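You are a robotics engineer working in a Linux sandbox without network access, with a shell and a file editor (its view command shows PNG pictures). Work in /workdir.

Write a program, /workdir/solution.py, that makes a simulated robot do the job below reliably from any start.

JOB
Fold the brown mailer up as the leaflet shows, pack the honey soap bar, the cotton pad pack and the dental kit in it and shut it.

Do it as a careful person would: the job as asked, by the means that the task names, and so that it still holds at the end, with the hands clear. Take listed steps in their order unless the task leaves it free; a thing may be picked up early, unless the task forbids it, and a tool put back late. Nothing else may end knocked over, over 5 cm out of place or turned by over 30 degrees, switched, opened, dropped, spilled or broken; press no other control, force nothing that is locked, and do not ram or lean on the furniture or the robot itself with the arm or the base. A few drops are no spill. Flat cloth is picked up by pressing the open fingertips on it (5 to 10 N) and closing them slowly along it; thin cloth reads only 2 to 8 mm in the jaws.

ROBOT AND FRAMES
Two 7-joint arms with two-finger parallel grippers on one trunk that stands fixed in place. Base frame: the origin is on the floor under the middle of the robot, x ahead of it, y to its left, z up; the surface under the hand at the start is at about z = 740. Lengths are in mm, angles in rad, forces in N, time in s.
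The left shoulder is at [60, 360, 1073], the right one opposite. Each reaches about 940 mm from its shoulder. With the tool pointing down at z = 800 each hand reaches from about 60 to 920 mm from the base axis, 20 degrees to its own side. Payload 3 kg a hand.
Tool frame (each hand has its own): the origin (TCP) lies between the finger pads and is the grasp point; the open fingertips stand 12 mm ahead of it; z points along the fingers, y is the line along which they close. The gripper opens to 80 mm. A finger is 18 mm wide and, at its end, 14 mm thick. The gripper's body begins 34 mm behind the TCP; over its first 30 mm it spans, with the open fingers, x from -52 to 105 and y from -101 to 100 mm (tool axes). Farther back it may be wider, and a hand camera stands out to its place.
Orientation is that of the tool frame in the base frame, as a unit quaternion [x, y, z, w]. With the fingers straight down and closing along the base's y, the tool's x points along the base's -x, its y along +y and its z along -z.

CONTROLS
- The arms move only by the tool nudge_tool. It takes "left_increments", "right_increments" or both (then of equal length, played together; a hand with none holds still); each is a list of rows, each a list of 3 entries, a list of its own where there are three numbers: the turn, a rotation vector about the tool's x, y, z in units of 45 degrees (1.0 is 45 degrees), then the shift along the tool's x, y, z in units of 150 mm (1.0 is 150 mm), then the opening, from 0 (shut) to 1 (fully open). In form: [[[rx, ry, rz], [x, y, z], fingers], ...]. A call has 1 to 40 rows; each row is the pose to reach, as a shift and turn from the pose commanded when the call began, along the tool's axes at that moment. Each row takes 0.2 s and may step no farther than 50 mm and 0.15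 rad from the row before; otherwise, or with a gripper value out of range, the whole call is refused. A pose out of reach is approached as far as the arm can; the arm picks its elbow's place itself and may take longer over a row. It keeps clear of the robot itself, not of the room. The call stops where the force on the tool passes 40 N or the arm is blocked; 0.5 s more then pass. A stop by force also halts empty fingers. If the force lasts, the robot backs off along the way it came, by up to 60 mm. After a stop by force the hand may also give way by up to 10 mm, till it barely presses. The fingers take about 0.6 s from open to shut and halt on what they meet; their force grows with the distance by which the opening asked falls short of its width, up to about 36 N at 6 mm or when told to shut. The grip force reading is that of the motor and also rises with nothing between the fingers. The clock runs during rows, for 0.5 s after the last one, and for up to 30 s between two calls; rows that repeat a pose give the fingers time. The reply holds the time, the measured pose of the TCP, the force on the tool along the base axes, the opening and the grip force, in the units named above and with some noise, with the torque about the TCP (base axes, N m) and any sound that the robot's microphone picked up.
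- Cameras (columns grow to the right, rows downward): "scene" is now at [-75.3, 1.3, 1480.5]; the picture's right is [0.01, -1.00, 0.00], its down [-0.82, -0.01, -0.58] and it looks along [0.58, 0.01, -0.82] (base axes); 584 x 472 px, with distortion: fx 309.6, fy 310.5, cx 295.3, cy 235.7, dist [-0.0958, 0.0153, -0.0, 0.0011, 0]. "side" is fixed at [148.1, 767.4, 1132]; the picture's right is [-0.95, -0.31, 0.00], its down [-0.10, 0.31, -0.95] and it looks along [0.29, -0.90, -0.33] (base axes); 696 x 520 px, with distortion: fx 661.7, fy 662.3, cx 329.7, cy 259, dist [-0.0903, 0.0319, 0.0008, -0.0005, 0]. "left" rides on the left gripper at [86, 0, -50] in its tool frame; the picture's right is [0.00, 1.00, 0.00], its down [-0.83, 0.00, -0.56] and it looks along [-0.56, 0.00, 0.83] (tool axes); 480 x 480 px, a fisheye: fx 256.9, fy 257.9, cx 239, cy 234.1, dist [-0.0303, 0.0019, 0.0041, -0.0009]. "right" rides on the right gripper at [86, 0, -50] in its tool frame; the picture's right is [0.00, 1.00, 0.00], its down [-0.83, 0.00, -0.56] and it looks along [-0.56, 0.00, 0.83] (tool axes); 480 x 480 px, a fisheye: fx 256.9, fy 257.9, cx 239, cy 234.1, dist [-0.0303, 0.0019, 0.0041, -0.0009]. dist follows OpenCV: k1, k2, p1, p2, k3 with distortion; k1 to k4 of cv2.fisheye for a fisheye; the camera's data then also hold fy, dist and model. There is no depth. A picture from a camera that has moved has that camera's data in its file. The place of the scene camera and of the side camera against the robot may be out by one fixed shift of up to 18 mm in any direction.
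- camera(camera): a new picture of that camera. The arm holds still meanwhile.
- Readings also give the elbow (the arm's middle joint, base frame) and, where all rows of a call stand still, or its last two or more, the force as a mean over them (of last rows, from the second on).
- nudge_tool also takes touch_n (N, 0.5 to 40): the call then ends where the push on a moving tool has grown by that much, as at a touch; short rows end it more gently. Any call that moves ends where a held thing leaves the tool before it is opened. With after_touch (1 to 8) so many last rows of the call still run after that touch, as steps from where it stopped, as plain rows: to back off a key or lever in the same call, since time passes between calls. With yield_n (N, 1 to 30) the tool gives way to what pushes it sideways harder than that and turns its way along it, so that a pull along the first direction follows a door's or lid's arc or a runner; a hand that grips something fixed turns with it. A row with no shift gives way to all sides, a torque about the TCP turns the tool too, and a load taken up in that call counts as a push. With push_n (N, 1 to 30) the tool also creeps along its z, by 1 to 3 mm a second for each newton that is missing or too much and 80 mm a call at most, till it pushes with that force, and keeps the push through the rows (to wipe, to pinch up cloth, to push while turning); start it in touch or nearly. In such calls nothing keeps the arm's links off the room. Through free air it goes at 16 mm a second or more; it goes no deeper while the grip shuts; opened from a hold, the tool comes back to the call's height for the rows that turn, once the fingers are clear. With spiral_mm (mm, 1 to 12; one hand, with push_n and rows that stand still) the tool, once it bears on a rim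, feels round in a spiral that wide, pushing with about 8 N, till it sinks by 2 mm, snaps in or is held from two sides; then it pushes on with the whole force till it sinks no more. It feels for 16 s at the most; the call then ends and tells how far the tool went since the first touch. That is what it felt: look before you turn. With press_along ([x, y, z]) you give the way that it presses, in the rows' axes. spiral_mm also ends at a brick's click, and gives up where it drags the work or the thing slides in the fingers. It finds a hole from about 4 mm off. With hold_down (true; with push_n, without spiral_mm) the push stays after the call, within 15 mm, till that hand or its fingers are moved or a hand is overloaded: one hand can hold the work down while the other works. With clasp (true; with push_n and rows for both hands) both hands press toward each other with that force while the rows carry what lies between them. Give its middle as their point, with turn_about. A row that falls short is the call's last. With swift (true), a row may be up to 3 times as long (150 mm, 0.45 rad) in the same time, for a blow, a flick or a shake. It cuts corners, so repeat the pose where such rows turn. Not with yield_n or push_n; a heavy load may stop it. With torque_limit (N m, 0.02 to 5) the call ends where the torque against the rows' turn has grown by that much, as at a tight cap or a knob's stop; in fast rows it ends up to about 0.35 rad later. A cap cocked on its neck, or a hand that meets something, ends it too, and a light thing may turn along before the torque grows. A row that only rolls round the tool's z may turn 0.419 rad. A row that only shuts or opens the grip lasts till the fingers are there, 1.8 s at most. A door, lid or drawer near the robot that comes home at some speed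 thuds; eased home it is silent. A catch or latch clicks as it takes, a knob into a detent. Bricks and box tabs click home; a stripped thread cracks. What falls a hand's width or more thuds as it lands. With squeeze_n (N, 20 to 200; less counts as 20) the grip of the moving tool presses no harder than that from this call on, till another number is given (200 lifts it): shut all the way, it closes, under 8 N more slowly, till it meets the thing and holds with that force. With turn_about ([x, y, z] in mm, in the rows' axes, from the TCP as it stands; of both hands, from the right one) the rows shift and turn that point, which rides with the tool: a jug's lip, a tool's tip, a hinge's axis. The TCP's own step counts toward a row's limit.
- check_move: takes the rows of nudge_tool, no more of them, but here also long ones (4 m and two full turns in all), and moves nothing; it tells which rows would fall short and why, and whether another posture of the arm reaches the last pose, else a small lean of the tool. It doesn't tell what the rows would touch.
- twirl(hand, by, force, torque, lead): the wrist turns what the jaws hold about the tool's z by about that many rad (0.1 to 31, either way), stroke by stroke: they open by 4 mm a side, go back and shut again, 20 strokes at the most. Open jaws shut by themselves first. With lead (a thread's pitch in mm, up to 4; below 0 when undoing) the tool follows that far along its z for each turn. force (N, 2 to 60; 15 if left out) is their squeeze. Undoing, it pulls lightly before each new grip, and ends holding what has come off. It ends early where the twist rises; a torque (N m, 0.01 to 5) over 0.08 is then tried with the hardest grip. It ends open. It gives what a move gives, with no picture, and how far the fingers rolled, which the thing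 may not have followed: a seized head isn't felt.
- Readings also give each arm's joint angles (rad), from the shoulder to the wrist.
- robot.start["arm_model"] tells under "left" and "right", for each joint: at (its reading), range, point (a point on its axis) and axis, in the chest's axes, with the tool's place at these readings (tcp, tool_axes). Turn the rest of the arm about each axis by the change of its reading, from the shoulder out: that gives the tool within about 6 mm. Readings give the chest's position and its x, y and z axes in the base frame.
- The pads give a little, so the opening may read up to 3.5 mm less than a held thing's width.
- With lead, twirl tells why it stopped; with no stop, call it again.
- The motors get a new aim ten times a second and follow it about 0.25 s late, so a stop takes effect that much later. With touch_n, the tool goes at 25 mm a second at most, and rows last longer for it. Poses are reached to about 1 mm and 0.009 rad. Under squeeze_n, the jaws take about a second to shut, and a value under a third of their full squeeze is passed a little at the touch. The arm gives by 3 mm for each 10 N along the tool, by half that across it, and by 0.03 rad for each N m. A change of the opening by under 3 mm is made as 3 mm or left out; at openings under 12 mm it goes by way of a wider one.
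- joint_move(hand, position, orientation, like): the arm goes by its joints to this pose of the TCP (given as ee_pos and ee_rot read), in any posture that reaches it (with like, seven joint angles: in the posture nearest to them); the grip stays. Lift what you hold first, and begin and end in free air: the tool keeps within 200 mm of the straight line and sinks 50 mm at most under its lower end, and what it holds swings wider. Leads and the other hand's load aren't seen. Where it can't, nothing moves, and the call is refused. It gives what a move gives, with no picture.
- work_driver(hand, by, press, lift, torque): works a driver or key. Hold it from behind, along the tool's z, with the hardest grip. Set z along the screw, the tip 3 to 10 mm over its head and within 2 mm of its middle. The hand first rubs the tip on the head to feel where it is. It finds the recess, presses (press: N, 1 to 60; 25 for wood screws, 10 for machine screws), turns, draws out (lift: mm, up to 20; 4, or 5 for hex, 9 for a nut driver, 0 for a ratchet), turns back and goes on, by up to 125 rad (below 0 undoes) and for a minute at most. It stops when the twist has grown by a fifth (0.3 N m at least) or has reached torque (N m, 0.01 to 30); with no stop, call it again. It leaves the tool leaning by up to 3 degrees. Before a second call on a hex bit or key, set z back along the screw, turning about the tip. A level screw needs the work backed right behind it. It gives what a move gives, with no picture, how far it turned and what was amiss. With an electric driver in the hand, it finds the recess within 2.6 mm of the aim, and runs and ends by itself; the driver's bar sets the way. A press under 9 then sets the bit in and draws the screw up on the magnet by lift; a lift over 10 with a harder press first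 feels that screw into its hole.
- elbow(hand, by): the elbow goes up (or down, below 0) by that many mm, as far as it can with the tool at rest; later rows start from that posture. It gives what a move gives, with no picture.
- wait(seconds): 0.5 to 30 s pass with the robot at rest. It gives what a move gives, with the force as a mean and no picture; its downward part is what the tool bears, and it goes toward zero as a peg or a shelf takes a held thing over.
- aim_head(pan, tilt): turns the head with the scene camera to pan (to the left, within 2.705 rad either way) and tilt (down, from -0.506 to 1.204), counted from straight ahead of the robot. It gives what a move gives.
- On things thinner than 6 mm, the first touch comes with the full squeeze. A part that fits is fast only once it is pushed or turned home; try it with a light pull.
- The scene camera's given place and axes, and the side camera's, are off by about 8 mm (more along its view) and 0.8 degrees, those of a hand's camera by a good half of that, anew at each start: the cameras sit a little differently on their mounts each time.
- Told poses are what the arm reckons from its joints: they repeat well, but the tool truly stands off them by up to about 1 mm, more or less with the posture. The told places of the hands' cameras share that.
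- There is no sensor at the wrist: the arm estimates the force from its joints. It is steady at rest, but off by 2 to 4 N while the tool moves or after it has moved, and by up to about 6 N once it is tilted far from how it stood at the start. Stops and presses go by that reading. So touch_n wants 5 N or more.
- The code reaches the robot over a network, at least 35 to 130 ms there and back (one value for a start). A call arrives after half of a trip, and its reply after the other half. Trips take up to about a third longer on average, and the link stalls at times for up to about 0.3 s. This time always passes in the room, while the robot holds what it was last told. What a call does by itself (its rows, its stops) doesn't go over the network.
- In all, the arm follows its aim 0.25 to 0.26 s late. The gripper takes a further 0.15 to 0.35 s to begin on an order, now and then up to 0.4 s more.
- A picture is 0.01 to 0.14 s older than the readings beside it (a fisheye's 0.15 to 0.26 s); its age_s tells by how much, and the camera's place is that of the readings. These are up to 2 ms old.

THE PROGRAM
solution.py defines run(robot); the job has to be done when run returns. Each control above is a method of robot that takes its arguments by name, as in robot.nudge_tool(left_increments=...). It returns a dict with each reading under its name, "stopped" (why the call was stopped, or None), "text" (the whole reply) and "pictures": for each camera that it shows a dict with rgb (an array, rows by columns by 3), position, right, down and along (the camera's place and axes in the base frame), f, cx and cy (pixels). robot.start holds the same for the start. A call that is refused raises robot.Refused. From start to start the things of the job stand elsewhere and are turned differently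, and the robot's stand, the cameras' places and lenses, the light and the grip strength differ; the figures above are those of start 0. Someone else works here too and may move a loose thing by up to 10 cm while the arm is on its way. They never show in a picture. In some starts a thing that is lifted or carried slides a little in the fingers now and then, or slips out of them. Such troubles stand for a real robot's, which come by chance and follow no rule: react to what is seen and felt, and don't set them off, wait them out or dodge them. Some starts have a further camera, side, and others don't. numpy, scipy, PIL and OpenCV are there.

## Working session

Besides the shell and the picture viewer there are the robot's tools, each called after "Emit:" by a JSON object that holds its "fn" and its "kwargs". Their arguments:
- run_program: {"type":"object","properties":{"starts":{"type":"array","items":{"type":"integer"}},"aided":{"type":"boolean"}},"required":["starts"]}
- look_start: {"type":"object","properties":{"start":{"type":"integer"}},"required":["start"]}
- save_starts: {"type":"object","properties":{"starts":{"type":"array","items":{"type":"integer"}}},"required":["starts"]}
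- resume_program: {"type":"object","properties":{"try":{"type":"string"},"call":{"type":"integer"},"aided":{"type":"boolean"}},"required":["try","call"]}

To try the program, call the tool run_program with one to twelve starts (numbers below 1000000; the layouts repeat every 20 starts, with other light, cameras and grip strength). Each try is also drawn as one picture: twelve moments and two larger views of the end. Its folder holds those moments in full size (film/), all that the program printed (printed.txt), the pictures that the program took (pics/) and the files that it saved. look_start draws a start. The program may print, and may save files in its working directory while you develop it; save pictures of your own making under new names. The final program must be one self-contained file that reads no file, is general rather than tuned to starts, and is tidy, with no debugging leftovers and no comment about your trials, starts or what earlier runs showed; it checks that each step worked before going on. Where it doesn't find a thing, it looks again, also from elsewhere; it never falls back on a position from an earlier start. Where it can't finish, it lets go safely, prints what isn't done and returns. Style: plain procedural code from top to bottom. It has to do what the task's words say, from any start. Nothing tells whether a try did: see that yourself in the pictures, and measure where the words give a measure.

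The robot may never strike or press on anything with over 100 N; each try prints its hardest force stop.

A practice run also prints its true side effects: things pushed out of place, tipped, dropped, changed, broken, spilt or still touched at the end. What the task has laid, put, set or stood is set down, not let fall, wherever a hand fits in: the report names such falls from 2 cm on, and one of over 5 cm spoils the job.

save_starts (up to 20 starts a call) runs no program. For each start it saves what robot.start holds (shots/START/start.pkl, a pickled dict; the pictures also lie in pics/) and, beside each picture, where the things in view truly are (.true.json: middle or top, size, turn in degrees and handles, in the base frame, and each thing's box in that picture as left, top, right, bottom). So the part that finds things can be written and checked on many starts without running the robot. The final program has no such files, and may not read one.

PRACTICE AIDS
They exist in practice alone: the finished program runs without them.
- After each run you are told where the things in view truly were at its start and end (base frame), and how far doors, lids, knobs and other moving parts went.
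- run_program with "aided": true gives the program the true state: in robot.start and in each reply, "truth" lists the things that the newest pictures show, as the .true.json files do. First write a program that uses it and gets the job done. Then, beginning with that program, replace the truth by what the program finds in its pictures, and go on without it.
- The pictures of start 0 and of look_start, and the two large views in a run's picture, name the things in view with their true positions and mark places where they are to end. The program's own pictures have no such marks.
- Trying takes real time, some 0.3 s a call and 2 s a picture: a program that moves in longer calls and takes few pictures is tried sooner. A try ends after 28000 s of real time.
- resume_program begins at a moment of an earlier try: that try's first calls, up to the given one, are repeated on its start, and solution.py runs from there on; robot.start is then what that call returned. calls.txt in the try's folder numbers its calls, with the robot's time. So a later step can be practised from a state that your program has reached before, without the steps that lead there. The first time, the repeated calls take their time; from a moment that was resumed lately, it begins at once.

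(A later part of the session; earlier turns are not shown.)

```bash
cd /workdir && sed -n 820,1220p solution.py
```

```text
def route(start, goal, outline):
    """Places from start to goal, by way of the detour that keeps the mailer clear of other things."""
    goal = np.array([*goal[:2], start[2] + wrap(goal[2] - start[2])])
    parts = int(np.clip(abs(goal[2] - start[2]) / 8, 4, 12))
    best = None
    for x in range(-120, 121, 30):
        for y in range(-120, 121, 30):
            for share in (0.5, 0.1, 0.9):
                halfway = np.array([*(start[:2] + goal[:2]) / 2 + (x, y), start[2] + share * (goal[2] - start[2])])
                way = np.array(between([start, halfway, goal], parts))
                cost = (np.hypot(x, y) / 30 + abs(share - 0.5) + shortfall('clear', way, outline, 12).mean() * 2
                        + shortfall('inside', way, [(0, 0)], 35).max())
                if best is None or cost < best[0]:
                    best = cost, way
    return best[1]


# ---------------------------------------------------------------- holding the mailer by its front wall

def wall_grip(hand, along=70., lean=20., side=None, upright=False):
    """An upright grip does not lean with the loose wall, which near the shoulder would straighten the wrist."""
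    return {'hand': hand, 'along': along, 'lean': lean, 'side': side or SIDE[hand], 'upright': upright}


def pinch(grip, fold=90., opening=0., up=46., about=(0, 0, 0), turn=np.eye(3), shift=(0, 0, 0)):
    """The pose of a pinch on the front wall, with the whole mailer turned about a point and shifted."""
    (c, s), (upright, aslant) = cos_sin(fold), cos_sin(grip['lean'])
    along_wall, out = np.array([0, -c, s]), grip['side'] * X
    point = grip['along'] * out + (0, -WALL_Y, HALF) + up * along_wall
    axes = axes_from(-upright * along_wall - aslant * out, out)
    return at(about + turn @ (point - about) + shift, turn @ axes, opening, (0, 0, 0))


def loose_fold():
    return float(np.clip(S['fold']['front'] + 9, 78, 90))


def grasp_fold(grip):
    return 90. if grip['upright'] else loose_fold()


def astride_wall(grip, opening, up=46.):
    fold = grasp_fold(grip)
    return pinch(grip, fold, opening, up, shift=(0, (loose_fold() - fold) * opening / 72, 0))


def take_wall(grip):
    hand, above = grip['hand'], astride_wall(grip, 56, 115)
    move({hand: [(above[0] + 60 * Z, *above[1:]), above, astride_wall(grip, 56)]})
    move({hand: [astride_wall(grip, 0)] * 4}, squeeze_n=200)
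    if not 1.5 < width(hand) < 6:
        raise Stopped('the front wall is not between the fingers')
    move({hand: [pinch(grip, angle) for angle in between([grasp_fold(grip), 90], 3)]})


def press_wall(grip, depth, fold=90.):
    move({grip['hand']: [pinch(grip, fold, shift=(0, 0, -depth))] * 3})


def release_wall(grip):
    move({grip['hand']: [pinch(grip, angle) for angle in between([90, grasp_fold(grip)], 2)]
          + [astride_wall(grip, opening) for opening in (20, 40, 56, 56, 56)] + [astride_wall(grip, 56, 125)]})


def drag(grip, goal, outline):
    """Slide the mailer by its front wall to a new place, round whatever stands in the way."""
    way = []
    for place in route(S['place'], goal, outline):
        S['place'] = place
        way.append(pinch(grip))
    move({grip['hand']: way}, step=15)


def move_mailer(stage, trial):
    grip = wall_grip('left', 40, 10)
    take_wall(grip)
    drag(grip, best_place(stage), OPEN_OUTLINE if stage == 'sides' else BOX_OUTLINE)
    release_wall(grip)


# ---------------------------------------------------------------- front and back wall

def folding_hand():
    return 'right' if -45 < wrap(S['place'][2]) < 100 else 'left'


def slide_needed():
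    """The least shift of the flat mailer that brings its thumb notch within reach and onto the table."""
    shifts = np.array([(x, y, 0.) for x in range(-100, 101, 10) for y in range(-100, 101, 10)])
    places = S['place'] + shifts
    notch, camera = np.moveaxis(spread(places, [(0, -135), (0, -250)]), 1, 0)
    reach = np.linalg.norm(notch - SHOULDER[folding_hand()], axis=1)
    elbow_room = np.linalg.norm(camera - SHOULDER[OTHER[folding_hand()]], axis=1)
    cost = (np.linalg.norm(shifts, axis=1) / 10 + np.maximum(reach - 750, 0) / 2 + np.maximum(130 - elbow_room, 0) / 2
            + shortfall('inside', places, [(-60, -115), (60, -115)], 0)
            + shortfall('inside', places, [(0, 55)], 70) + shortfall('clear', places, FLAT_OUTLINE, 3))
    return shifts[np.argmin(cost)]


def slide_flat(trial):
    """Press on the flat mailer and stroke it along; it follows the fingertips about half way."""
    shift = slide_needed()
    hand = min(HANDS, key=lambda h: np.linalg.norm(S['place'][:2] - SHOULDER[h]))
    axes = mailer_frame()[1].T @ parked(hand)[1]
    stroke = mailer_frame()[1].T @ shift * min(2., 90 / np.linalg.norm(shift))
    start = np.array([0, 50, 0]) - stroke / 4
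    move({hand: [at(start + 90 * Z, axes, 80), at(start + 10 * Z, axes, 80)]})
    touch_down(hand, 12)
    move({hand: shifted(hand, stroke)}, step=2.5, push_n=6)
    S['aim'][hand] = (*measured(hand), 80.)
    move({hand: shifted(hand, 60 * Z)}, step=8)


def feel_table(trial):
    """Touch the mailer's floor to learn the table's height as the folding hand reckons it."""
    hand, upright = folding_hand(), leaning(-Y)
    move({hand: [at((0, -45, 120), upright, 0), at((0, -45, 9), upright, 0)]})
    touch_down(hand, 14)
    S['table'], S['touched'] = tip_height(hand) - 2 * HALF - 0.4, S['place']
    move({hand: shifted(hand, 60 * Z)}, step=15)


def pry_front_wall(hand, across, first):
    """Push the shut fingers into the thumb notch and lift the wall's edge by friction."""
    radius = WALL_HEIGHT + 3

    def on_edge(angle):
        point = rx(-angle) @ (0, -radius, 0.7 - HALF) + (across, -WALL_Y, HALF)
        return at(point, leaning(-Y, np.interp(angle, (20, 50), (0, 8))), 0, FLANK)

    move({hand: on_edge(first)}, step=3)
    radius -= 6
    for _ in range(5):
        move({hand: [on_edge(first)] * 3}, step=1.2)
        missing = 3.5 + give(hand)[1]
        if missing < 0.4:
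            break
        radius -= min(1.2 * missing, 2.5)
    move({hand: [on_edge(angle) for angle in between([first, first + 12], 3)]}, step=2)
    move({hand: [on_edge(angle) for angle in between([first + 12, 56], 18)]}, step=5)


def fold_front_wall(trial):
    folder = folding_hand()
    holder = OTHER[folder]
    upright, across, first = leaning(-Y), (2., 4., 0., 3.)[trial], S['fold']['front']

    def behind_wall(angle, gap=0.):
        axes = leaning(-Y, np.interp(angle, (75, 118), (10, 25)))
        edge = rx(-angle) @ (0, -WALL_HEIGHT, -HALF) + (0, -WALL_Y, HALF)
        past = axes[:, 2] if angle < 65 else rx(-angle) @ Y
        return at(edge + 10 * past - gap * Y, axes, 0, FLANK)

    # Held out, the holder's elbow is out of the folding wrist's way, but its shoulder takes more room.
    room = np.linalg.norm(at((0, -135, 0), upright, 0)[0][:2] - SHOULDER[holder])
    settle(holder, bool(room > 270) != (trial == 3))
    if first < 15:
        move({folder: [at((0, -100, 120), upright, 0), at((across, -139, 40), upright, 0),
                       at((across, -139, 12), upright, 0)]})
    brace = leaning(rz(-np.clip(wrap(S['place'][2]) + 75, 0, 25) * (holder == 'right')) @ Y, 30)
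    move({holder: [at((0, 27, 150), brace, 70), at((0, 27, 14), brace, 70)]})
    hold_down(holder, 18, (0, 3))
    if first < 15:
        pry_front_wall(folder, across, 0 if first < 6 else first - 2)
        first = 22
        move({folder: [shifted(folder, (0, -28, 0)), behind_wall(first, 8)]})
    else:
        move({folder: [at((0, -135, 100), leaning(-Y, 10), 0), behind_wall(first, 12)]})
    move({folder: [behind_wall(angle) for angle in between([first, 122], 20)]})
    wait(8)
    move({folder: [behind_wall(angle) for angle in range(120, 55, -10)]
          + [behind_wall(55, 12), at((0, -115, 95), leaning(-Y, 8), 0)]})
    move({holder: [shifted(holder, (0, 20, 130)), parked(holder)]})


def turn_mailer(trial):
    """Bring a mailer that lies far round into the working place."""
    goal = best_place('swing')
    turn = wrap(goal[2] - S['place'][2])

    def strain(grip):
        bearing = wrap(S['place'][2] + (90 - 90 * grip['side']), WRIST_MIDDLE[grip['hand']])
        twist = max(abs(bearing + share * turn - WRIST_MIDDLE[grip['hand']]) for share in (0, 1))
        return np.linalg.norm(pinch(grip)[0][:2] - SHOULDER[grip['hand']]) + 20 * max(twist - 125, 0)

    grip = min((wall_grip(hand, 30, 0, side) for hand in HANDS for side in (-1, 1)), key=strain)
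    move({OTHER[grip['hand']]: shifted(OTHER[grip['hand']], (0, 0, 60))})
    take_wall(grip)
    drag(grip, goal, WALLED_OUTLINE)
    # So near its shoulder the hand cannot lean with the wall, so it stays upright and opens all the way.
    grip['upright'] = True
    move({grip['hand']: [astride_wall(grip, opening) for opening in (20, 40, 60, 80, 80, 80)]
          + [astride_wall(grip, 80, 110)]}, step=10)


def fold_back_wall(trial):
    """Hold the back wall on the table and swing the floor over it, which creases the wall past upright."""
    grip, brace = wall_grip('left'), ry(14) @ leaning(Y, 26)
    hinge = np.array([0, WALL_Y, HALF])

    def swung(angle, squeeze):
        return pinch(grip, max(90, angle - 38) - angle, about=hinge, turn=rx(-angle), shift=squeeze * rx(-angle) @ Y)

    take_wall(grip)
    drag(grip, best_place('swing'), WALLED_OUTLINE)
    move({'right': [at((120, 108, 150), brace, 0), at((65, 108, 40), brace, 0), at((65, 108, 16), brace, 0)]})
    hold_down('right', 20)
    try:
        move({'left': [swung(angle, np.clip((angle - 60) / 15, 0, 2)) for angle in range(3, 109, 3)]})
        move({'right': [shifted('right', (0, 5, 12)), shifted('right', (20, 25, 30)),
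                        at((290, 150, 80), leaning(Y, 20), 0)]})
        move({'left': [swung(angle, 2) for angle in between([108, 141], 12)]})
        wait(10)
    finally:
        reached = min(range(0, 142, 3), key=lambda a: np.linalg.norm(swung(a, 0)[0] - measured('left')[0]))
        move({'left': [swung(angle, -2 * (70 < angle < 110)) for angle in between([reached, 0], 30)]})
    # The swing has bent the front wall outward, so it is creased once more.
    move({'left': [pinch(grip, angle) for angle in between([90, 118], 8)], 'right': shifted('right', (0, 0, 20))})
    wait(8)
    move({'left': [pinch(grip, angle) for angle in between([118, 90], 5)]})
    move({'right': at((330, 60, 220), outward('right', 0), 80)})
    drag(grip, best_place('sides'), OPEN_OUTLINE)
    release_wall(grip)


# ---------------------------------------------------------------- ears and side walls

def inner_finger(hand, x, y, z, lean=0., opening=80., roll=0., depth=7.):
    """Fingers that close across the mailer, with the tip of the one nearer its middle at this point."""
    s = SIDE[hand]
    return at((s * x, y, z), outward(hand, 90, lean, roll), opening, (0, s * (opening / 2 + depth), 12))


def fold_front_ear(hand):
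    move({hand: [inner_finger(hand, 160, -90, 130), inner_finger(hand, 134, -85, 32)]})
    move({hand: [inner_finger(hand, x, y, 32) for x, y in ((134, -45), (125, -30), (105, -28), (75, -28), (65, -30))]},
         step=10)
    wait(5)
    move({hand: [inner_finger(hand, 90, -28, 32), inner_finger(hand, 135, -28, 32), inner_finger(hand, 180, 0, 110)]},
         step=20)


def start_back_ear(hand):
    """Turn the ear forward between the fingers, under the lid's wing; a mere push would bring the wall along."""
    s, tilt = SIDE[hand], rx(90 - S['fold']['back']).T

    def on_ear(angle, opening=None, gap=0., back=0.):
        opening = opening or np.interp(angle, (15, 60), (50, 14))
        turn = tilt @ rz(-s * angle)
        point = (s * 95, WALL_Y, HALF) + turn @ (s * 40, HALF + gap, 42)
        return at(point, turn @ outward(hand, 0, 37), opening, (0, -s * opening / 2, back))

    first = S['fold'][hand + ' back ear']
    outside = on_ear(first, 70, 10, 50)
    move({hand: [(outside[0] + mailer_frame()[1] @ (s * 60, -20, 50), *outside[1:]), outside, on_ear(first, 70, 10)]},
         step=30)
    move({hand: [on_ear(first, 60, 5)] + [on_ear(angle) for angle in between([first, 88], 20)]})
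    wait(3)
    move({hand: [on_ear(angle, 14 + (88 - angle)) for angle in between([88, 52], 6)]
          + [on_ear(52, 50, 10), on_ear(52, 50, 10, 70)]}, step=20)


def fold_back_ear(hand):
    wall = WALL_Y - 5 + 48 / np.tan(np.radians(S['fold']['back']))
    if S['fold'][hand + ' back ear'] < 35:
        start_back_ear(hand)
    move({hand: [inner_finger(hand, 182, wall - 10, 95, 22), inner_finger(hand, 168, wall - 4, 36, 22)]})
    sweep = ((146, 5), (135, 16), (120, 29), (100, 34), (75, 31), (60, 25))
    move({hand: [inner_finger(hand, x, wall - ahead, 36, 22) for x, ahead in sweep]}, step=10)
    wait(7)
    move({hand: [inner_finger(hand, 90, wall - 35, 36, 22), inner_finger(hand, 135, wall - 35, 36, 22),
                 inner_finger(hand, 180, 10, 110, 10)]}, step=20)


def ears_folded(hand):
    return min(S['fold'][f'{hand} {end} ear'] for end in ('front', 'back')) > 72


def fold_ears(hand, trial):
    grip = wall_grip(OTHER[hand])
    take_wall(grip)
    press_wall(grip, 6)
    if S['fold'][hand + ' front ear'] <= 72:
        fold_front_ear(hand)
    if S['fold'][hand + ' back ear'] <= 72:
        fold_back_ear(hand)
    release_wall(grip)


def crease_side(hand, trial):
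    """Roll the mailer onto its side flap, which then stands off the table."""
    grip, s = wall_grip(hand, 60, -10), SIDE[hand]

    def rolled(angle):
        return pinch(grip, about=np.array([s * SIDE_X, 0, HALF]), turn=ry(s * angle),
                     shift=(0, 0, -2 * np.clip((angle - 30) / 20, 0, 1)))

    take_wall(grip)
    move({hand: [rolled(angle) for angle in between([0, 60], 20)]})
    wait(5)
    move({hand: [rolled(angle) for angle in between([60, 0], 12)]})
    release_wall(grip)


def clamp_ears(hand):
    """Draw the back wall upright with the palm on its ear, then pinch the tips of both ears together."""
    s, axes = SIDE[hand], outward(hand, 90)

    def on_ear(back, lift, opening=40.):
        point = rx(back) @ (0, 54.2, 40.5) + (s * 100, WALL_Y - 17, HALF + lift)
        return at(point, axes, opening, (0, 0, PALM))

    first = np.interp(S['fold']['back'], (40, 76, 86), (36, 72, 90))
    move({hand: [at((s * 200, -10, 130), axes, 40), on_ear(first, 60), on_ear(first, 6)]})
    move({hand: [on_ear(first, -3.5)] * 2}, step=2)
    move({hand: [on_ear(back, -3.5) for back in between([first, 91], 10)]}, step=3)
    move({hand: [on_ear(90, -5, 0)] * 5}, squeeze_n=200)
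    if not 1.5 < width(hand) < 9:
        raise Stopped('the ears are not between the fingers')


def release_ears(hand):
    s = SIDE[hand]
    move({hand: [shifted(hand, (0, 0, 5), opening) for opening in (15, 30, 40, 40, 40)]
          + [shifted(hand, (0, 0, 20), 40), shifted(hand, (s * 50, 0, 85), 40)]})


def roll_side(hand):
    """Lift the flat side flap by its edge and fold it over the ears with the back of a finger."""
    def finger(x, z, opening=80., roll=-15.):
        return inner_finger(hand, x, -8, z, 0, opening, roll, 13)

    def under_edge(angle, gap=0.):
        (c, s), share = cos_sin(angle), np.clip((angle - 40) / 25, 0, 1)
        below = np.interp(angle, (25, 50, 88), (15, 13, 26))
        opening = np.interp(angle, (25, 40, 65), (20, 50, 80))
        return finger(SIDE_X + 134 * c + gap, max(HALF + 134 * s - below, 37), opening, -8 - 7 * share)

    first = min(S['fold'][hand + ' wall'] - 4, 50)
    move({hand: [finger(270, 170, 20, -8), under_edge(first, 20), under_edge(first, 1)]})
    move({hand: [under_edge(angle) for angle in between([first, 52], 5)]}, step=10)
    if move({hand: [under_edge(angle) for angle in between([52, 88], 7)]}, step=10, touch_n=14):
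        raise Stopped('the side flap has caught on something')
    if width(OTHER[hand]) < 1.5:
        raise Stopped('the mailer has slipped out of the other hand')
    move({hand: [finger(x, z) for x, z in ((80, 102), (66, 95), (56, 84), (56, 30))]}, step=5)
    move({hand: [finger(62, 28, 60), finger(68, 27, 40), finger(70, 27, 28), finger(70, 27, 28)]}, step=4)


def curl_side(hand):
    """Stand up a side flap that is curled already: one finger pushes its outer wall, the other its inner wall."""
    def fingers(x, z, opening=70., roll=-40.):
        return at((SIDE[hand] * x, -8, z), outward(hand, 90, 0, roll), opening, (0, -SIDE[hand] * opening / 2, 12))

    move({hand: [fingers(220, 140), fingers(170, 34)]})
    keys = ((102, 45), (102, 35, 52, -28), (104, 26, 42, -22), (109, 22, 30, -15))
    if move({hand: [fingers(*key) for key in keys]}, step=5, touch_n=16):
        raise Stopped('the side flap has caught on something')


def astride_side(hand, forward, z, opening, roll=0.):
    """Forward of the middle, the hand passes the other one while that holds the ears opposite."""
    return at((SIDE[hand] * 95, -8 - 20 * forward, z + 2.5 * forward), outward(hand, 90, 8 * forward, roll), opening)


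def curled(hand):
    return S['fold'][hand + ' top'] + S['fold'][hand + ' inner'] > 50


def raise_side(hand, forward):
    """Get the fingers astride the double wall, rolling it up first unless it already stands."""
    if not curled(hand):
        roll_side(hand)
    elif S['fold'][hand + ' wall'] < 80:
        curl_side(hand)
    else:
        move({hand: [astride_side(hand, forward, z, 56, -15) for z in (170, 90)]})
        move({hand: astride_side(hand, forward, 27, 56, -15)}, step=8)


def lock_side(hand, forward, clicks):
    """Close on the double wall till its tabs stand over their slots, and press on its top till they click."""
    astride = partial(astride_side, hand, forward)
    move({hand: [astride(25, 28, -15), astride(25, 24)]}, step=4)
    for attempt in range(4):
        if attempt:
            # The top crease is bent home with the inner wall slack, since its spring may keep the tabs out.
            move({hand: [astride(25, 34)] * 4 + [astride(13, 34)] * 4 + [astride(25, 34), astride(25, 24)]}, step=2)
        for _ in range(7):
            move({hand: [astride(25, 0)] * 5}, squeeze_n=200)
            if width(hand) < 12:
                break
            # The pad grips the inner wall's edge; opening a little lets it slide down.
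            move({hand: [astride(25, width(hand) + 5)] * 3})
        move({hand: [astride(25, 14)] * 4})
        move({hand: [astride(25, 0)] * 7}, squeeze_n=20)
        move({hand: [astride(18, 0)] * 3 + [astride(15, 0)] * 3 + [astride(22, 0)] * 2}, step=1.5)
        move({hand: [astride(23, 13)] * 4})
        move({hand: [astride(16, 13)] * 3 + [astride(25, 13)]}, step=2)
        if S['clicks'] > clicks:
            S['locked'].add(hand)
```

```bash
cd /workdir && sed -n 1220,1608p solution.py
```

```text
            S['locked'].add(hand)
            break
    move({hand: [astride(25, 14)] + [astride(26, 48)] * 3 + [astride(45, 48, -10), astride(110, 48, -10)]})


def side_locked(hand):
    return hand in S['locked'] and S['fold'][hand + ' wall'] > 84


def fold_side(hand, trial):
    holder, clicks = OTHER[hand], S['clicks']
    if holder in S['locked']:
        grip = wall_grip(holder, 60)
        take_wall(grip)
        press_wall(grip, 6, 89)
        raise_side(hand, False)
        release_wall(grip)
        park(holder)
        lock_side(hand, False, clicks)
    else:
        grip = wall_grip(hand, 70, 0, upright=True) if curled(hand) else wall_grip(hand, 70, 15)
        take_wall(grip)
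        press_wall(grip, 3, 91)
        clamp_ears(holder)
        release_wall(grip)
        raise_side(hand, True)
        lock_side(hand, True, clicks)
        release_ears(holder)


# ---------------------------------------------------------------- lid, wings and tuck flap

def tuck_pinch(hand, across, lid, tilt, opening, up=33., lean=0.):
    """A pinch on the tuck flap, which then points `tilt` forward from the vertical."""
    point = lid_edge(lid) + across * X + up * (rx(tilt) @ Z)
    return at(point, rx(tilt) @ outward(hand, 0, lean), opening, (0, 0, 0))


def take_tuck(hand, across, lid, tilt, lean=0.):
    move({hand: [tuck_pinch(hand, across + aside * SIDE[hand], lid, tilt, 70, up, lean)
                 for aside, up in ((50, 120), (0, 90), (0, 33))]})
    set_fingers(hand, 0, 5, squeeze_n=200)
    if not 1.5 < width(hand) < 6:
        raise Stopped('the tuck flap is not between the fingers')


def release_tuck(hand):
    position, axes, _ = S['aim'][hand]
    move({hand: [(position, axes, opening) for opening in (30, 70, 70, 70)] + [(position - 75 * axes[:, 2], axes, 70)]})


def bend_lid_back(trial):
    """Bend the lid back, out of the way of the packing hand; that also creases the tuck flap."""
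    grip = wall_grip('left', 60)
    lid, tilt = S['fold']['lid'], S['fold']['lid'] + S['fold']['tuck']
    take_wall(grip)
    drag(grip, best_place('packing'), BOX_OUTLINE)
    press_wall(grip, 5, 89)
    take_tuck('right', 45, lid, tilt)
    move({'right': [tuck_pinch('right', 45, *key, 0) for key in between([(lid, tilt), (-76, 16)], 20)]})
    wait(8)
    move({'right': [tuck_pinch('right', 45, *key, 0) for key in between([(-76, 16), (-43, 10)], 7)]})
    release_tuck('right')
    release_wall(grip)


def fold_wing(hand, trial):
    """One hand holds the lid by its tuck flap, the other sweeps the wing round with a finger."""
    holder, s, lid = OTHER[hand], SIDE[hand], S['fold']['lid']

    def finger(x, y, swivel=0., z=128.):
        point = LID_HINGE + rx(lid) @ ((s * x, y, z) - LID_HINGE)
        return at(point, rx(lid) @ outward(hand, swivel, 78), 80, (0, -s * 40, 12))

    sweep = [(125, 58), (120, 40), (107, 24), (89, 14, 3), (68, 13, 6), (55, 24, 6), (53, 27.5 + 3 * trial, 6)]
    take_tuck(holder, s * 52, lid, -4, 5)
    move({hand: [finger(260, 60, 0, 240), finger(200, 85), finger(127, 80)]})
    move({hand: [finger(*key) for key in sweep]}, step=6)
    wait(8)
    move({hand: [finger(*key) for key in sweep[-2:2:-1]] + [finger(130, 5), finger(230, 5)]}, step=15)
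    release_tuck(holder)
    move({hand: finger(270, 30, 0, 230), holder: shifted(holder, (-s * 90, 0, 20))})


def raise_lid(trial):
    """Crease the tuck flap with the palm and bring the lid forward, while the left hand stops the box."""
    lid, tuck = S['fold']['lid'], S['fold']['tuck']
    ceiling = lid_edge(0)[2] + 3

    def stop(y, z):
        return at((0, y, z), outward('left', 90, 38), 70, FLANK)

    def palm(point, ahead, tilt):
        """The palm on a point that lies `ahead` of the rear finger."""
        return at(point, rx(tilt) @ outward('right'), 80, (0, ahead - 40, PALM))

    def cupped(angle):
        if angle < 0:
            return palm(lid_edge(angle) + 3 * Z, HALF, min(0, (angle + 10) / 5))
        behind = (ceiling - 46 - LID_HINGE[2]) * np.tan(np.radians(angle))
        return palm((0, WALL_Y - behind, ceiling), HALF, 0)

    tip = lid_edge(lid) + TUCK_LENGTH * (rx(lid + tuck) @ Z)
    flat = lid_edge(-30) + TUCK_LENGTH * (rx(86) @ Z)
    move({'right': [palm(tip + 70 * Z, 60, -15), palm(tip + 10 * Z, 60, -15)],
          'left': [stop(-85, 160), stop(-85, 50), stop(-61, 45)]})
    move({'right': [palm(tip + share * (flat - tip) + HALF * Z, 60, 11 * share - 15) for share in (0.2, 0.5, 0.8, 1)]},
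         step=4)
    wait(8)
    move({'right': [cupped(angle) for angle in between([-30, 26], 20)]}, step=6)
    wait(8)
    move({'right': [cupped(angle) for angle in between([26, 0], 6)]}, step=8)
    move({'right': [shifted('right', (0, 4, 12)), shifted('right', (0, 8, 90))],
          'left': [stop(-85, 50), stop(-95, 150)]}, step=15)


def hold_rim():
    """Press on the outer edge of the left wall, clear of the wing that comes down inside it. Returns the way back."""
    def on_rim(out, up):
        return at((-SIDE_X - 3 - out, 0, WALL_HEIGHT + up), outward('left', 0, 40), 64)

    move({'left': [on_rim(70, 80), on_rim(0, 30), on_rim(0, 7)]})
    touch_down('left', 14)
    move({'left': [shifted('left', (0, 0, -3))] * 3})
    return [on_rim(0, 10), on_rim(70, 80)]


def stand_behind():
    """Set the open fingers behind the back wall as a stop, leaning clear of the other hand. Returns the way back."""
    way = [at((x, WALL_Y + HALF + gap, z), ry(-22) @ leaning(Y, lean), 80, FLANK)
           for x, gap, z, lean in ((-170, 20, 170, 20), (-45, 20, 120, 38), (-45, 12, 42, 38), (-45, 0, 42, 38))]
    move({'left': way})
    return way[-2::-1]


def shut_lid(trial):
    """Hold lid and tuck flap as a V between the fingertips and swing them in till the flap is behind the wall.

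    The flap's spring would push the light box away, so the left hand steadies the box meanwhile: from behind
    where the lid is low enough to leave room for that, and otherwise from the side.
    """
    lid, tuck = S['fold']['lid'], S['fold']['tuck']

    def on_tuck(lid, tuck, tilt, opening, gap=0.):
        point = lid_edge(lid) + rx(lid + tuck) @ (0, HALF + gap, 44)
        return at(point, rx(tilt) @ outward('right'), opening, (0, opening / 2, 12))

    def on_lid(lid, tilt, opening):
        point = LID_HINGE + rx(lid) @ (0, HALF, LID_LENGTH - 56)
        return at(point, rx(tilt) @ outward('right'), opening, (0, -opening / 2, 12))

    def vee(lid, tuck):
        _, y, z = (0, HALF, -56) - rx(tuck) @ (0, HALF, 44)
        return lid, tuck, lid + np.degrees(np.arctan2(z, y)), np.hypot(y, z)

    def swing(*keys):
        return {'right': [on_tuck(*key) for key in between(keys, 5)]}

    tilt = lid + tuck - 104
    start, way_back = (46, stand_behind()) if lid > 25 else (lid + 6, hold_rim())
    move({'right': [on_tuck(lid, tuck, angle, 80, gap)
                    for angle, gap in ((max(tilt, -10), 80), (tilt, 40), (tilt, 6))]})
    move(swing((lid, tuck, tilt, 80), (start + 3, max(tuck, 90), start - 42, 80)), step=6)
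    move(swing((start + 3, max(tuck, 90), start - 42, 80), (*vee(start, 108)[:3], 74)), step=6)
    move(swing((*vee(start, 108)[:3], 74), vee(start, 112)), step=6)
    move(swing(vee(start, 112), vee(start, 122)), step=6)
    wait(5)
    move(swing(vee(start, 122), vee((start + 52) / 2, 119), vee(52, 119)), step=8)
    if blocked('right', swing(vee(52, 119), vee(62, 119))['right'], 4, 9):
        raise Stopped('the tuck flap meets the front wall')
    move({'left': way_back}, step=20)
    for keys in ([(62, *vee(62, 119)[2:]), (65, 14, 60)], [(65, 14, 60), (68, 10, 70), (70, 8, 80)]):
        move({'right': [on_lid(*key) for key in between(keys, 3)]}, step=4)
    blocked('right', [on_lid(angle, 8, 80) for angle in between([70, 88], 9)], 2, 14)
    move({'right': [shifted('right', (0, 0, 12)), shifted('right', (0, 0, 90))]}, step=10)


def press_lid(trial):
    """Press on the lid's front edge; the fingertips' height tells whether it lies flush."""
    axes = outward('right', 90)
    move({'right': [at((0, -42, 160), axes, 60), at((0, -42, lid_edge(S['fold']['lid'])[2] + 10), axes, 60)]})
    move({'right': at((0, -42, LID_HINGE[2] - 5 - 3 * trial), axes, 60)}, step=1.5, touch_n=12 + 6 * trial)
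    wait(8)
    S['pressed'] = tip_height('right') < S['table'] + LID_HINGE[2] + HALF
    move({'right': [shifted('right', (0, 0, 12)), shifted('right', (0, 0, 90))]}, step=10)


# ---------------------------------------------------------------- packing

def packed(name):
    origin, turn = mailer_frame()
    x, y, _ = turn.T @ (seek_good(name)['top'] - origin)
    return abs(x) < 80 and abs(y) < 50


def pick_pose(name, good, opening, above=0.):
    """The kit is taken across its width near one end, the other two across their length."""
    turn, bearing, offset, lean = (0, 45, 38, 17) if name == KIT else (90, 130, 14, 3)
    toward = rz(wrap(good['state'][3] + turn, bearing, 180)) @ X
    axes = leaning(toward, lean)
    return good['top'] + offset * toward + (above - 7.5) * Z - axes @ TIPS, axes, opening


def drop_pose(name, opening, above=0.):
    """The hand's body does not fit into the box, so it is rolled to reach deeper."""
    if name == KIT:
        axes = rz(-2.3) @ rx(8) @ outward('left')
        return at((-38, np.interp(above, (0, 11), (-13, -14)), 40.5 + above), axes, opening)
    s = -1 if name == SOAP else 1
    return at((34 * s + 1, np.interp(above, (22, 38), (17, 11)), 25 + above), outward('left', 90, 3, -10 * s), opening)


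def stands_tall(name):
    return seek_good(name)['top'][2] > S['table'] + 38


def lay_flat(name, trial):
    """Tip over one of the goods that stands on its side, away from the other two."""
    good, others = seek_good(name), np.array([seek_good(other)['top'] for other in GOODS if other != name])
    _, axes, _ = pick_pose(name, good, 0)
    away = max((rz(good['state'][3] + turn) @ X for turn in (-90, 90)),
               key=lambda way: np.linalg.norm(good['top'] + 40 * way - others, axis=1).min())

    def finger(ahead, above):
        return good['top'] + ahead * away + above * Z - axes @ TIPS, axes, 0

    move({'left': [finger(-34, 110), finger(-34, 14)]})
    if move({'left': finger(-34, -10)}, step=3, touch_n=8):
        raise Stopped(f'the fingers have landed on the {name}')
    move({'left': [finger(-18, -10), finger(-4, -5), finger(8, -5)]}, step=3, touch_n=10)
    move({'left': [finger(-10, 10), finger(-10, 110)]}, step=15)


def take_good(name):
    """Come down on one of the goods, checking on the way that it still lies there, and grip it."""
    good = seek_good(name)
    for above in (110, 40, 0):
        opening = min(good['width'] + 24, 80)
        move({'left': [pick_pose(name, good, opening, height) for height in (min(above + 40, 110), max(above, 14))]})
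        if above == 0 and move({'left': pick_pose(name, good, opening)}, step=3, touch_n=8):
            raise Stopped(f'the fingers have landed on something beside the {name}')
        seen = find_good(name, [shoot('left')], good)
        if seen and above == 110:
            good = seen
        if not seen or np.linalg.norm(seen['top'] - good['top']) > 9:
            raise Stopped(f'the {name} is not where it was')
    set_fingers('left', 0, 7, squeeze_n=20)
    if abs(width('left') - good['width']) > 6:
        raise Stopped(f'the {name} is not between the fingers')
    return good


def pack(name, trial):
    def held():
        return abs(width('left') - good['width']) < 6

    def set_down(pose):
        move({'left': pose(0)}, step=2, touch_n=6)
        S['carrying'] = False
        set_fingers('left', good['width'] + 6, 5)
        move({'left': [pose(good['width'] + 6, 30), pose(good['width'] + 6, 110)]}, step=15)

    move({'right': shifted('right', (40, 0, 0))})
    good = take_good(name)
    S['carrying'] = True
    over_box = drop_pose(name, 0, 90)
    way = [pick_pose(name, good, 0, 20), pick_pose(name, good, 0, 120),
           (over_box[0] + mailer_frame()[1] @ (-200, -30, 0), *over_box[1:]), over_box]
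    try:
        move({'left': way + [drop_pose(name, 0, 65)]}, step=30)
        if not held():
            raise Stopped(f'the {name} has slipped out')
        if move({'left': drop_pose(name, 0, 38)}, step=4, touch_n=8):
            raise Stopped(f'the {name} has met the rim')
    except Stopped:
        set_fingers('left', 0, 7)
        if held():
            passed = 1 + int(np.argmin([np.linalg.norm(pose[0] - measured('left')[0]) for pose in way]))
            move({'left': way[:passed][::-1]}, step=20)
            set_down(partial(pick_pose, name, good))
        raise
    move({'left': [drop_pose(name, 0, 22), drop_pose(name, 0, 11)]}, step=4, touch_n=8)
    set_down(partial(drop_pose, name))


# ---------------------------------------------------------------- the job

def repeat(what, action, done, outcomes=(), elbows_out=HANDS, prepare=None, tries=3):
    """Repeat an action till the pictures show that it has worked, and tell whether it has.

    `outcomes` are the folds that it may leave behind.
    """
    for trial in range(tries):
        if done():
            return True
        if prepare:
            prepare()
        try:
            for hand in HANDS:
                settle(hand, hand in elbows_out)
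            action(trial)
        except Stopped as why:
            print(f'Broken off ({what}): {why}.')
            withdraw()
            for hand in HANDS:
                settle(hand, hand in elbows_out)
        look(outcomes)
    return done()


def require(what, *details, **more):
    if not repeat(what, *details, **more):
        raise Unfinished(what)


def ready_flat():
    if S['fold']['front'] < 15:
        repeat('slide the mailer within reach', slide_flat, lambda: np.linalg.norm(slide_needed()) < 15, (), (),
               tries=2)
        S['touched'] = np.full(3, np.inf)
        require('touch the mailer', feel_table, lambda: np.linalg.norm(S['touched'] - S['place']) < 10, (), ())


def ready_for(stage):
    repeat('move the mailer', partial(move_mailer, stage), partial(well_placed, stage),
           elbows_out=HANDS if stage == 'sides' else (), tries=2)


def fold_box():
    fold, ready = S['fold'], partial(ready_for, 'sides')
    require('fold up the front wall', fold_front_wall, lambda: fold['front'] > 55, [{'front': 69}], (), ready_flat, 4)
    require('turn the mailer', turn_mailer, lambda: abs(wrap(S['place'][2] + 90)) < 40, (), ())
    require('fold up the back wall', fold_back_wall, lambda: fold['back'] > 56, [{'front': 69, 'back': 65}])
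    for hand in ('right', 'left'):
        ears = {f'{hand} front ear': 93, f'{hand} back ear': 93}
        require(f'fold in the {hand} ears', partial(fold_ears, hand), partial(ears_folded, hand), [ears], prepare=ready)
    for hand in ('right', 'left'):
        wall, top, inner = (f'{hand} {part}' for part in ('wall', 'top', 'inner'))
        require(f'crease the {hand} side', partial(crease_side, hand), lambda: fold[wall] > 20, [{wall: 28}],
                prepare=ready)
        require(f'lock the {hand} side', partial(fold_side, hand), partial(side_locked, hand),
                [{'front': 88, 'back': 88, wall: 90, top: 90, inner: 90}, {wall: 52, top: 35, inner: 60}],
                prepare=ready)


def ready_good(name):
    """Move the box away where the hand that picks this good would come down on it, and see that the good lies flat."""
    position, axes, _ = pick_pose(name, seek_good(name), 80)
    offsets = (map_points() - position) * (1, 1, 0)
    S['picking hand'] = np.maximum(abs(offsets @ axes[:, 0] - 40) - 90, abs(offsets @ axes[:, 1]) - 100)
    ready_for('packing')
    repeat(f'lay the {name} flat', partial(lay_flat, name), lambda: not stands_tall(name), (), ['right'], tries=1)


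def pack_goods():
    require('bend the lid back', bend_lid_back, lambda: S['fold']['lid'] < -28, [{'lid': -42, 'tuck': 52}])
    # One that cannot be gripped is tried again after the others, which may lie in the fingers' way.
    for attempt in (repeat, require):
        for name in GOODS:
            attempt(f'pack the {name}', partial(pack, name), partial(packed, name), (), ['right'],
                    partial(ready_good, name), 4)


def shut_box():
    fold = S['fold']
    for hand in ('right', 'left'):
        require(f'fold the {hand} wing', partial(fold_wing, hand), lambda: fold[hand + ' wing'] > 82,
                [{hand + ' wing': 93, 'tuck': 42}], (), partial(ready_for, 'lid'))
    require('raise the lid', raise_lid, lambda: fold['lid'] > -18 and fold['tuck'] > 45,
            [{'lid': 5, 'tuck': 68}], ['right'])
    require('put the tuck flap in', shut_lid, lambda: fold['lid'] > 60 and fold['tuck'] > 80,
            [{'lid': 85, 'tuck': 94}, {'lid': 48, 'tuck': 62}, {'lid': 33, 'tuck': 72}], ['right'], tries=4)
    require('press the lid home', press_lid, lambda: S['pressed'] and fold['lid'] > 78,
            [{'lid': 90, 'tuck': 89}], ['right'])


def run(robot):
    S.update(robot=robot, reading=robot.start, clicks=0, carrying=False, pressed=False, locked=set(), table=740.,
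             place=np.zeros(3), fold=dict.fromkeys(FOLDS, 0.))
    S['aim'] = {hand: (*measured(hand), width(hand)) for hand in HANDS}
    try:
        survey()
        fold_box()
        pack_goods()
        shut_box()
        print('The mailer is folded, packed and shut.')
    except (Stopped, Unfinished, robot.Refused) as what:
        withdraw()
        print(f'Not done: {what}, and the steps after it.')
```

Emit:
{"fn": "run_program", "kwargs": {"starts": [213,215,216,217,218,219,220,221,230,234,242,249], "aided": false}}

```text
start 213: the program ran to its end; ended at 855 s after 316 calls; force stops 0; side effects: none; picture: runs/094_start213/film.png
truly, at the start (base frame, mm): brown mailer middle [430.0, -127.0, 741.0], turned -110.0 degrees; honey soap bar middle [462.0, 213.0, 753.0], turned -34.0 degrees; brown mailer inside top [434.0, -129.0, 743.0], turned -110.0 degrees; cotton pad pack middle [520.0, 272.0, 752.0], turned -41.0 degrees; dental kit middle [572.0, 326.0, 752.0], turned -47.0 degrees; mailer leaflet middle [838.0, -175.0, 873.0], turned -81.0 degrees; brown mailer lid middle [598.0, -188.0, 741.0], turned to -0.0 degrees (shut 90.0, open 0.0); brown mailer tuck flap middle [677.0, -217.0, 741.0], turned to -0.0 degrees (shut 90.0, open 0.0); brown mailer left lid wing middle [636.0, -84.0, 741.0], turned to 0.0 degrees (shut 90.0, open 0.0); brown mailer back wall middle [515.0, -158.0, 741.0], turned to -0.0 degrees (shut 90.0, open 0.0); brown mailer left back ear middle [554.0, -44.0, 741.0], turned to 0.0 degrees (shut 90.0, open 0.0); brown mailer right lid wing middle [560.0, -292.0, 741.0], turned to 0.0 degrees (shut 90.0, open 0.0); welcome goods tray middle [514.0, 267.0, 744.0], turned -44.0 degrees; brown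 mailer right back ear middle [472.0, -271.0, 741.0], turned to 0.0 degrees (shut 90.0, open 0.0); brown mailer left outer wall middle [475.0, -4.0, 741.0], turned to -0.0 degrees (shut 90.0, open 0.0); brown mailer left wall top middle [487.0, 30.0, 741.0], turned to 0.0 degrees (shut 90.0, open 0.0)
truly, at the end (base frame, mm): brown mailer middle [425.0, -127.0, 741.0], turned -86.0 degrees; honey soap bar middle [450.0, -88.0, 752.0], turned 94.0 degrees; brown mailer inside top [429.0, -127.0, 743.0], turned -86.0 degrees; cotton pad pack middle [456.0, -166.0, 751.0], turned 94.0 degrees; dental kit middle [414.0, -124.0, 751.0], turned -85.0 degrees; brown mailer left wall top middle [418.0, -32.0, 807.0], turned to 86.7 degrees (shut 90.0, open 0.0); brown mailer right wall top middle [431.0, -222.0, 807.0], turned to 87.6 degrees (shut 90.0, open 0.0); brown mailer left outer wall middle [418.0, -29.0, 774.0], turned to 89.6 degrees (shut 90.0, open 0.0); brown mailer left lid wing middle [420.0, -41.0, 780.0], turned to 92.7 degrees (shut 90.0, open 0.0); brown mailer right front ear middle [399.0, -224.0, 773.0], turned to 89.5 degrees (shut 90.0, open 0.0); brown mailer left inner wall middle [419.0, -36.0, 775.0], turned to 92.7 degrees (shut 90.0, open 0.0); brown mailer left front ear middle [386.0, -34.0, 773.0], turned to 89.5 degrees (shut 90.0, open 0.0); brown mailer right outer wall middle [432.0, -225.0, 774.0], turned to 89.6 degrees (shut 90.0, open 0.0); brown mailer right lid wing middle [432.0, -213.0, 780.0], turned to 90.9 degrees (shut 90.0, open 0.0); brown mailer right inner wall middle [431.0, -218.0, 775.0], turned to 91.7 degrees (shut 90.0, open 0.0); brown mailer left back ear middle [450.0, -30.0, 772.0], turned to 89.5 degrees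 (shut 90.0, open 0.0)
truly, parts that move: brown mailer lid turns from 90 (shut) to 0 (open) degrees: -0 at the start, -73.9 to 91.3 on the way, 91.3 at the end; brown mailer tuck flap turns from 90 (shut) to 0 (open) degrees: -0 at the start, -1.6 to 121.8 on the way, 88.3 at the end; brown mailer left lid wing turns from 90 (shut) to 0 (open) degrees: 0 at the start, -1.1 to 156.6 on the way, 92.7 at the end; brown mailer back wall turns from 90 (shut) to 0 (open) degrees: -0 at the start, -0 to 137.9 on the way, 91.1 at the end; brown mailer left back ear turns from 90 (shut) to 0 (open) degrees: 0 at the start, -0.7 to 158.5 on the way, 89.5 at the end; brown mailer right lid wing turns from 90 (shut) to 0 (open) degrees: 0 at the start, -0.8 to 153.7 on the way, 90.9 at the end; brown mailer right back ear turns from 90 (shut) to 0 (open) degrees: 0 at the start, 0 to 159.7 on the way, 89.5 at the end; brown mailer left outer wall turns from 90 (shut) to 0 (open) degrees: -0 at the start, -2.5 to 90.2 on the way, 89.6 at the end
The mailer is folded, packed and shut.

start 215: the program ran to its end; ended at 881 s after 327 calls; force stops 0; side effects: none; picture: runs/094_start215/film.png
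truly, at the start (base frame, mm): brown mailer middle [509.0, -188.0, 741.0], turned -111.0 degrees; honey soap bar middle [473.0, 116.0, 753.0], turned -64.0 degrees; brown mailer inside top [513.0, -190.0, 743.0], turned -111.0 degrees; cotton pad pack middle [553.0, 138.0, 752.0], turned -71.0 degrees; dental kit middle [624.0, 158.0, 752.0], turned -77.0 degrees; brown mailer right back ear middle [549.0, -332.0, 741.0], turned to 0.0 degrees (shut 90.0, open 0.0); brown mailer right lid wing middle [637.0, -356.0, 741.0], turned to 0.0 degrees (shut 90.0, open 0.0); brown mailer back wall middle [594.0, -220.0, 741.0], turned to -0.0 degrees (shut 90.0, open 0.0); brown mailer lid middle [676.0, -252.0, 741.0], turned to -0.0 degrees (shut 90.0, open 0.0); brown mailer right outer wall middle [463.0, -311.0, 741.0], turned to -0.0 degrees (shut 90.0, open 0.0); brown mailer right wall top middle [450.0, -344.0, 741.0], turned to 0.0 degrees (shut 90.0, open 0.0); brown mailer right inner wall middle [437.0, -377.0, 741.0], turned to 0.0 degrees (shut 90.0, open 0.0); brown mailer tuck flap middle [755.0, -282.0, 741.0], turned to -0.0 degrees (shut 90.0, open 0.0); welcome goods tray middle [545.0, 136.0, 744.0], turned -74.0 degrees; brown mailer right front ear middle [384.0, -269.0, 741.0], turned to -0.0 degrees (shut 90.0, open 0.0); brown mailer left lid wing middle [716.0, -148.0, 741.0], turned to 0.0 degrees (shut 90.0, open 0.0)
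truly, at the end (base frame, mm): brown mailer middle [424.0, -119.0, 741.0], turned -86.0 degrees; honey soap bar middle [453.0, -77.0, 752.0], turned -84.0 degrees; brown mailer inside top [428.0, -119.0, 743.0], turned -86.0 degrees; cotton pad pack middle [453.0, -159.0, 751.0], turned -89.0 degrees; dental kit middle [414.0, -115.0, 751.0], turned -88.0 degrees; brown mailer left wall top middle [417.0, -24.0, 807.0], turned to 86.7 degrees (shut 90.0, open 0.0); brown mailer right wall top middle [430.0, -214.0, 807.0], turned to 90.0 degrees (shut 90.0, open 0.0); brown mailer left outer wall middle [417.0, -21.0, 774.0], turned to 89.6 degrees (shut 90.0, open 0.0); brown mailer right front ear middle [398.0, -216.0, 773.0], turned to 89.5 degrees (shut 90.0, open 0.0); brown mailer left lid wing middle [419.0, -34.0, 780.0], turned to 93.3 degrees (shut 90.0, open 0.0); brown mailer right outer wall middle [431.0, -217.0, 774.0], turned to 89.6 degrees (shut 90.0, open 0.0); brown mailer left inner wall middle [417.0, -28.0, 775.0], turned to 92.7 degrees (shut 90.0, open 0.0); brown mailer left front ear middle [385.0, -26.0, 773.0], turned to 89.5 degrees (shut 90.0, open 0.0); brown mailer right lid wing middle [431.0, -205.0, 780.0], turned to 91.3 degrees (shut 90.0, open 0.0); brown mailer right inner wall middle [430.0, -210.0, 775.0], turned to 89.4 degrees (shut 90.0, open 0.0); brown mailer left back ear middle [448.0, -22.0, 772.0], turned to 89.5 degrees (shut 90.0, open 0.0)
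truly, parts that move: brown mailer right back ear turns from 90 (shut) to 0 (open) degrees: 0 at the start, 0 to 159.7 on the way, 89.5 at the end; brown mailer right lid wing turns from 90 (shut) to 0 (open) degrees: 0 at the start, -0.6 to 154.1 on the way, 91.3 at the end; brown mailer back wall turns from 90 (shut) to 0 (open) degrees: -0 at the start, -0 to 137.7 on the way, 91 at the end; brown mailer lid turns from 90 (shut) to 0 (open) degrees: -0 at the start, -73.7 to 91.3 on the way, 91.3 at the end; brown mailer right outer wall turns from 90 (shut) to 0 (open) degrees: -0 at the start, -0 to 89.9 on the way, 89.6 at the end; brown mailer right wall top turns from 90 (shut) to 0 (open) degrees: 0 at the start, 0 to 97.7 on the way, 90 at the end; brown mailer right inner wall turns from 90 (shut) to 0 (open) degrees: 0 at the start, 0 to 107.6 on the way, 89.4 at the end; brown mailer tuck flap turns from 90 (shut) to 0 (open) degrees: -0 at the start, -2.4 to 122.4 on the way, 88.3 at the end
The mailer is folded, packed and shut.

start 216: the program ran to its end; ended at 901 s after 343 calls; force stops 0; side effects: none; picture: runs/094_start216/film.png
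truly, at the start (base frame, mm): brown mailer middle [506.0, -288.0, 741.0], turned -90.0 degrees; honey soap bar middle [456.0, 165.0, 753.0], turned -173.0 degrees; brown mailer inside top [510.0, -288.0, 743.0], turned -90.0 degrees; cotton pad pack middle [451.0, 82.0, 752.0], turned 180.0 degrees; dental kit middle [447.0, 8.0, 752.0], turned 174.0 degrees; brown mailer right front ear middle [418.0, -409.0, 741.0], turned to -0.0 degrees (shut 90.0, open 0.0); brown mailer right outer wall middle [506.0, -419.0, 741.0], turned to -0.0 degrees (shut 90.0, open 0.0); brown mailer front wall middle [416.0, -288.0, 741.0], turned to 0.0 degrees (shut 90.0, open 0.0); welcome goods tray middle [452.0, 90.0, 744.0], turned 177.0 degrees; brown mailer right wall top middle [506.0, -455.0, 741.0], turned to 0.0 degrees (shut 90.0, open 0.0); brown mailer right inner wall middle [506.0, -490.0, 741.0], turned to 0.0 degrees (shut 90.0, open 0.0); brown mailer right back ear middle [595.0, -409.0, 741.0], turned to 0.0 degrees (shut 90.0, open 0.0); brown mailer back wall middle [596.0, -288.0, 741.0], turned to -0.0 degrees (shut 90.0, open 0.0); brown mailer left front ear middle [418.0, -168.0, 741.0], turned to -0.0 degrees (shut 90.0, open 0.0); brown mailer left outer wall middle [506.0, -157.0, 741.0], turned to -0.0 degrees (shut 90.0, open 0.0); brown mailer right lid wing middle [685.0, -399.0, 741.0], turned to 0.0 degrees (shut 90.0, open 0.0)
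truly, at the end (base frame, mm): brown mailer middle [402.0, -159.0, 741.0], turned -85.0 degrees; honey soap bar middle [428.0, -123.0, 752.0], turned -87.0 degrees; brown mailer inside top [406.0, -159.0, 743.0], turned -85.0 degrees; cotton pad pack middle [430.0, -198.0, 751.0], turned -84.0 degrees; dental kit middle [388.0, -157.0, 751.0], turned -85.0 degrees; brown mailer left wall top middle [394.0, -64.0, 807.0], turned to 86.0 degrees (shut 90.0, open 0.0); brown mailer right wall top middle [410.0, -254.0, 807.0], turned to 88.7 degrees (shut 90.0, open 0.0); brown mailer left outer wall middle [394.0, -61.0, 774.0], turned to 89.6 degrees (shut 90.0, open 0.0); brown mailer left lid wing middle [396.0, -73.0, 780.0], turned to 92.2 degrees (shut 90.0, open 0.0); brown mailer right front ear middle [378.0, -257.0, 773.0], turned to 89.5 degrees (shut 90.0, open 0.0); brown mailer left inner wall middle [395.0, -68.0, 775.0], turned to 93.4 degrees (shut 90.0, open 0.0); brown mailer left front ear middle [362.0, -67.0, 773.0], turned to 89.5 degrees (shut 90.0, open 0.0); brown mailer right outer wall middle [410.0, -257.0, 774.0], turned to 89.6 degrees (shut 90.0, open 0.0); brown mailer right lid wing middle [411.0, -245.0, 780.0], turned to 91.6 degrees (shut 90.0, open 0.0); welcome goods tray middle [452.0, 90.0, 744.0], turned 177.0 degrees; brown mailer left back ear middle [426.0, -62.0, 772.0], turned to 89.5 degrees (shut 90.0, open 0.0)
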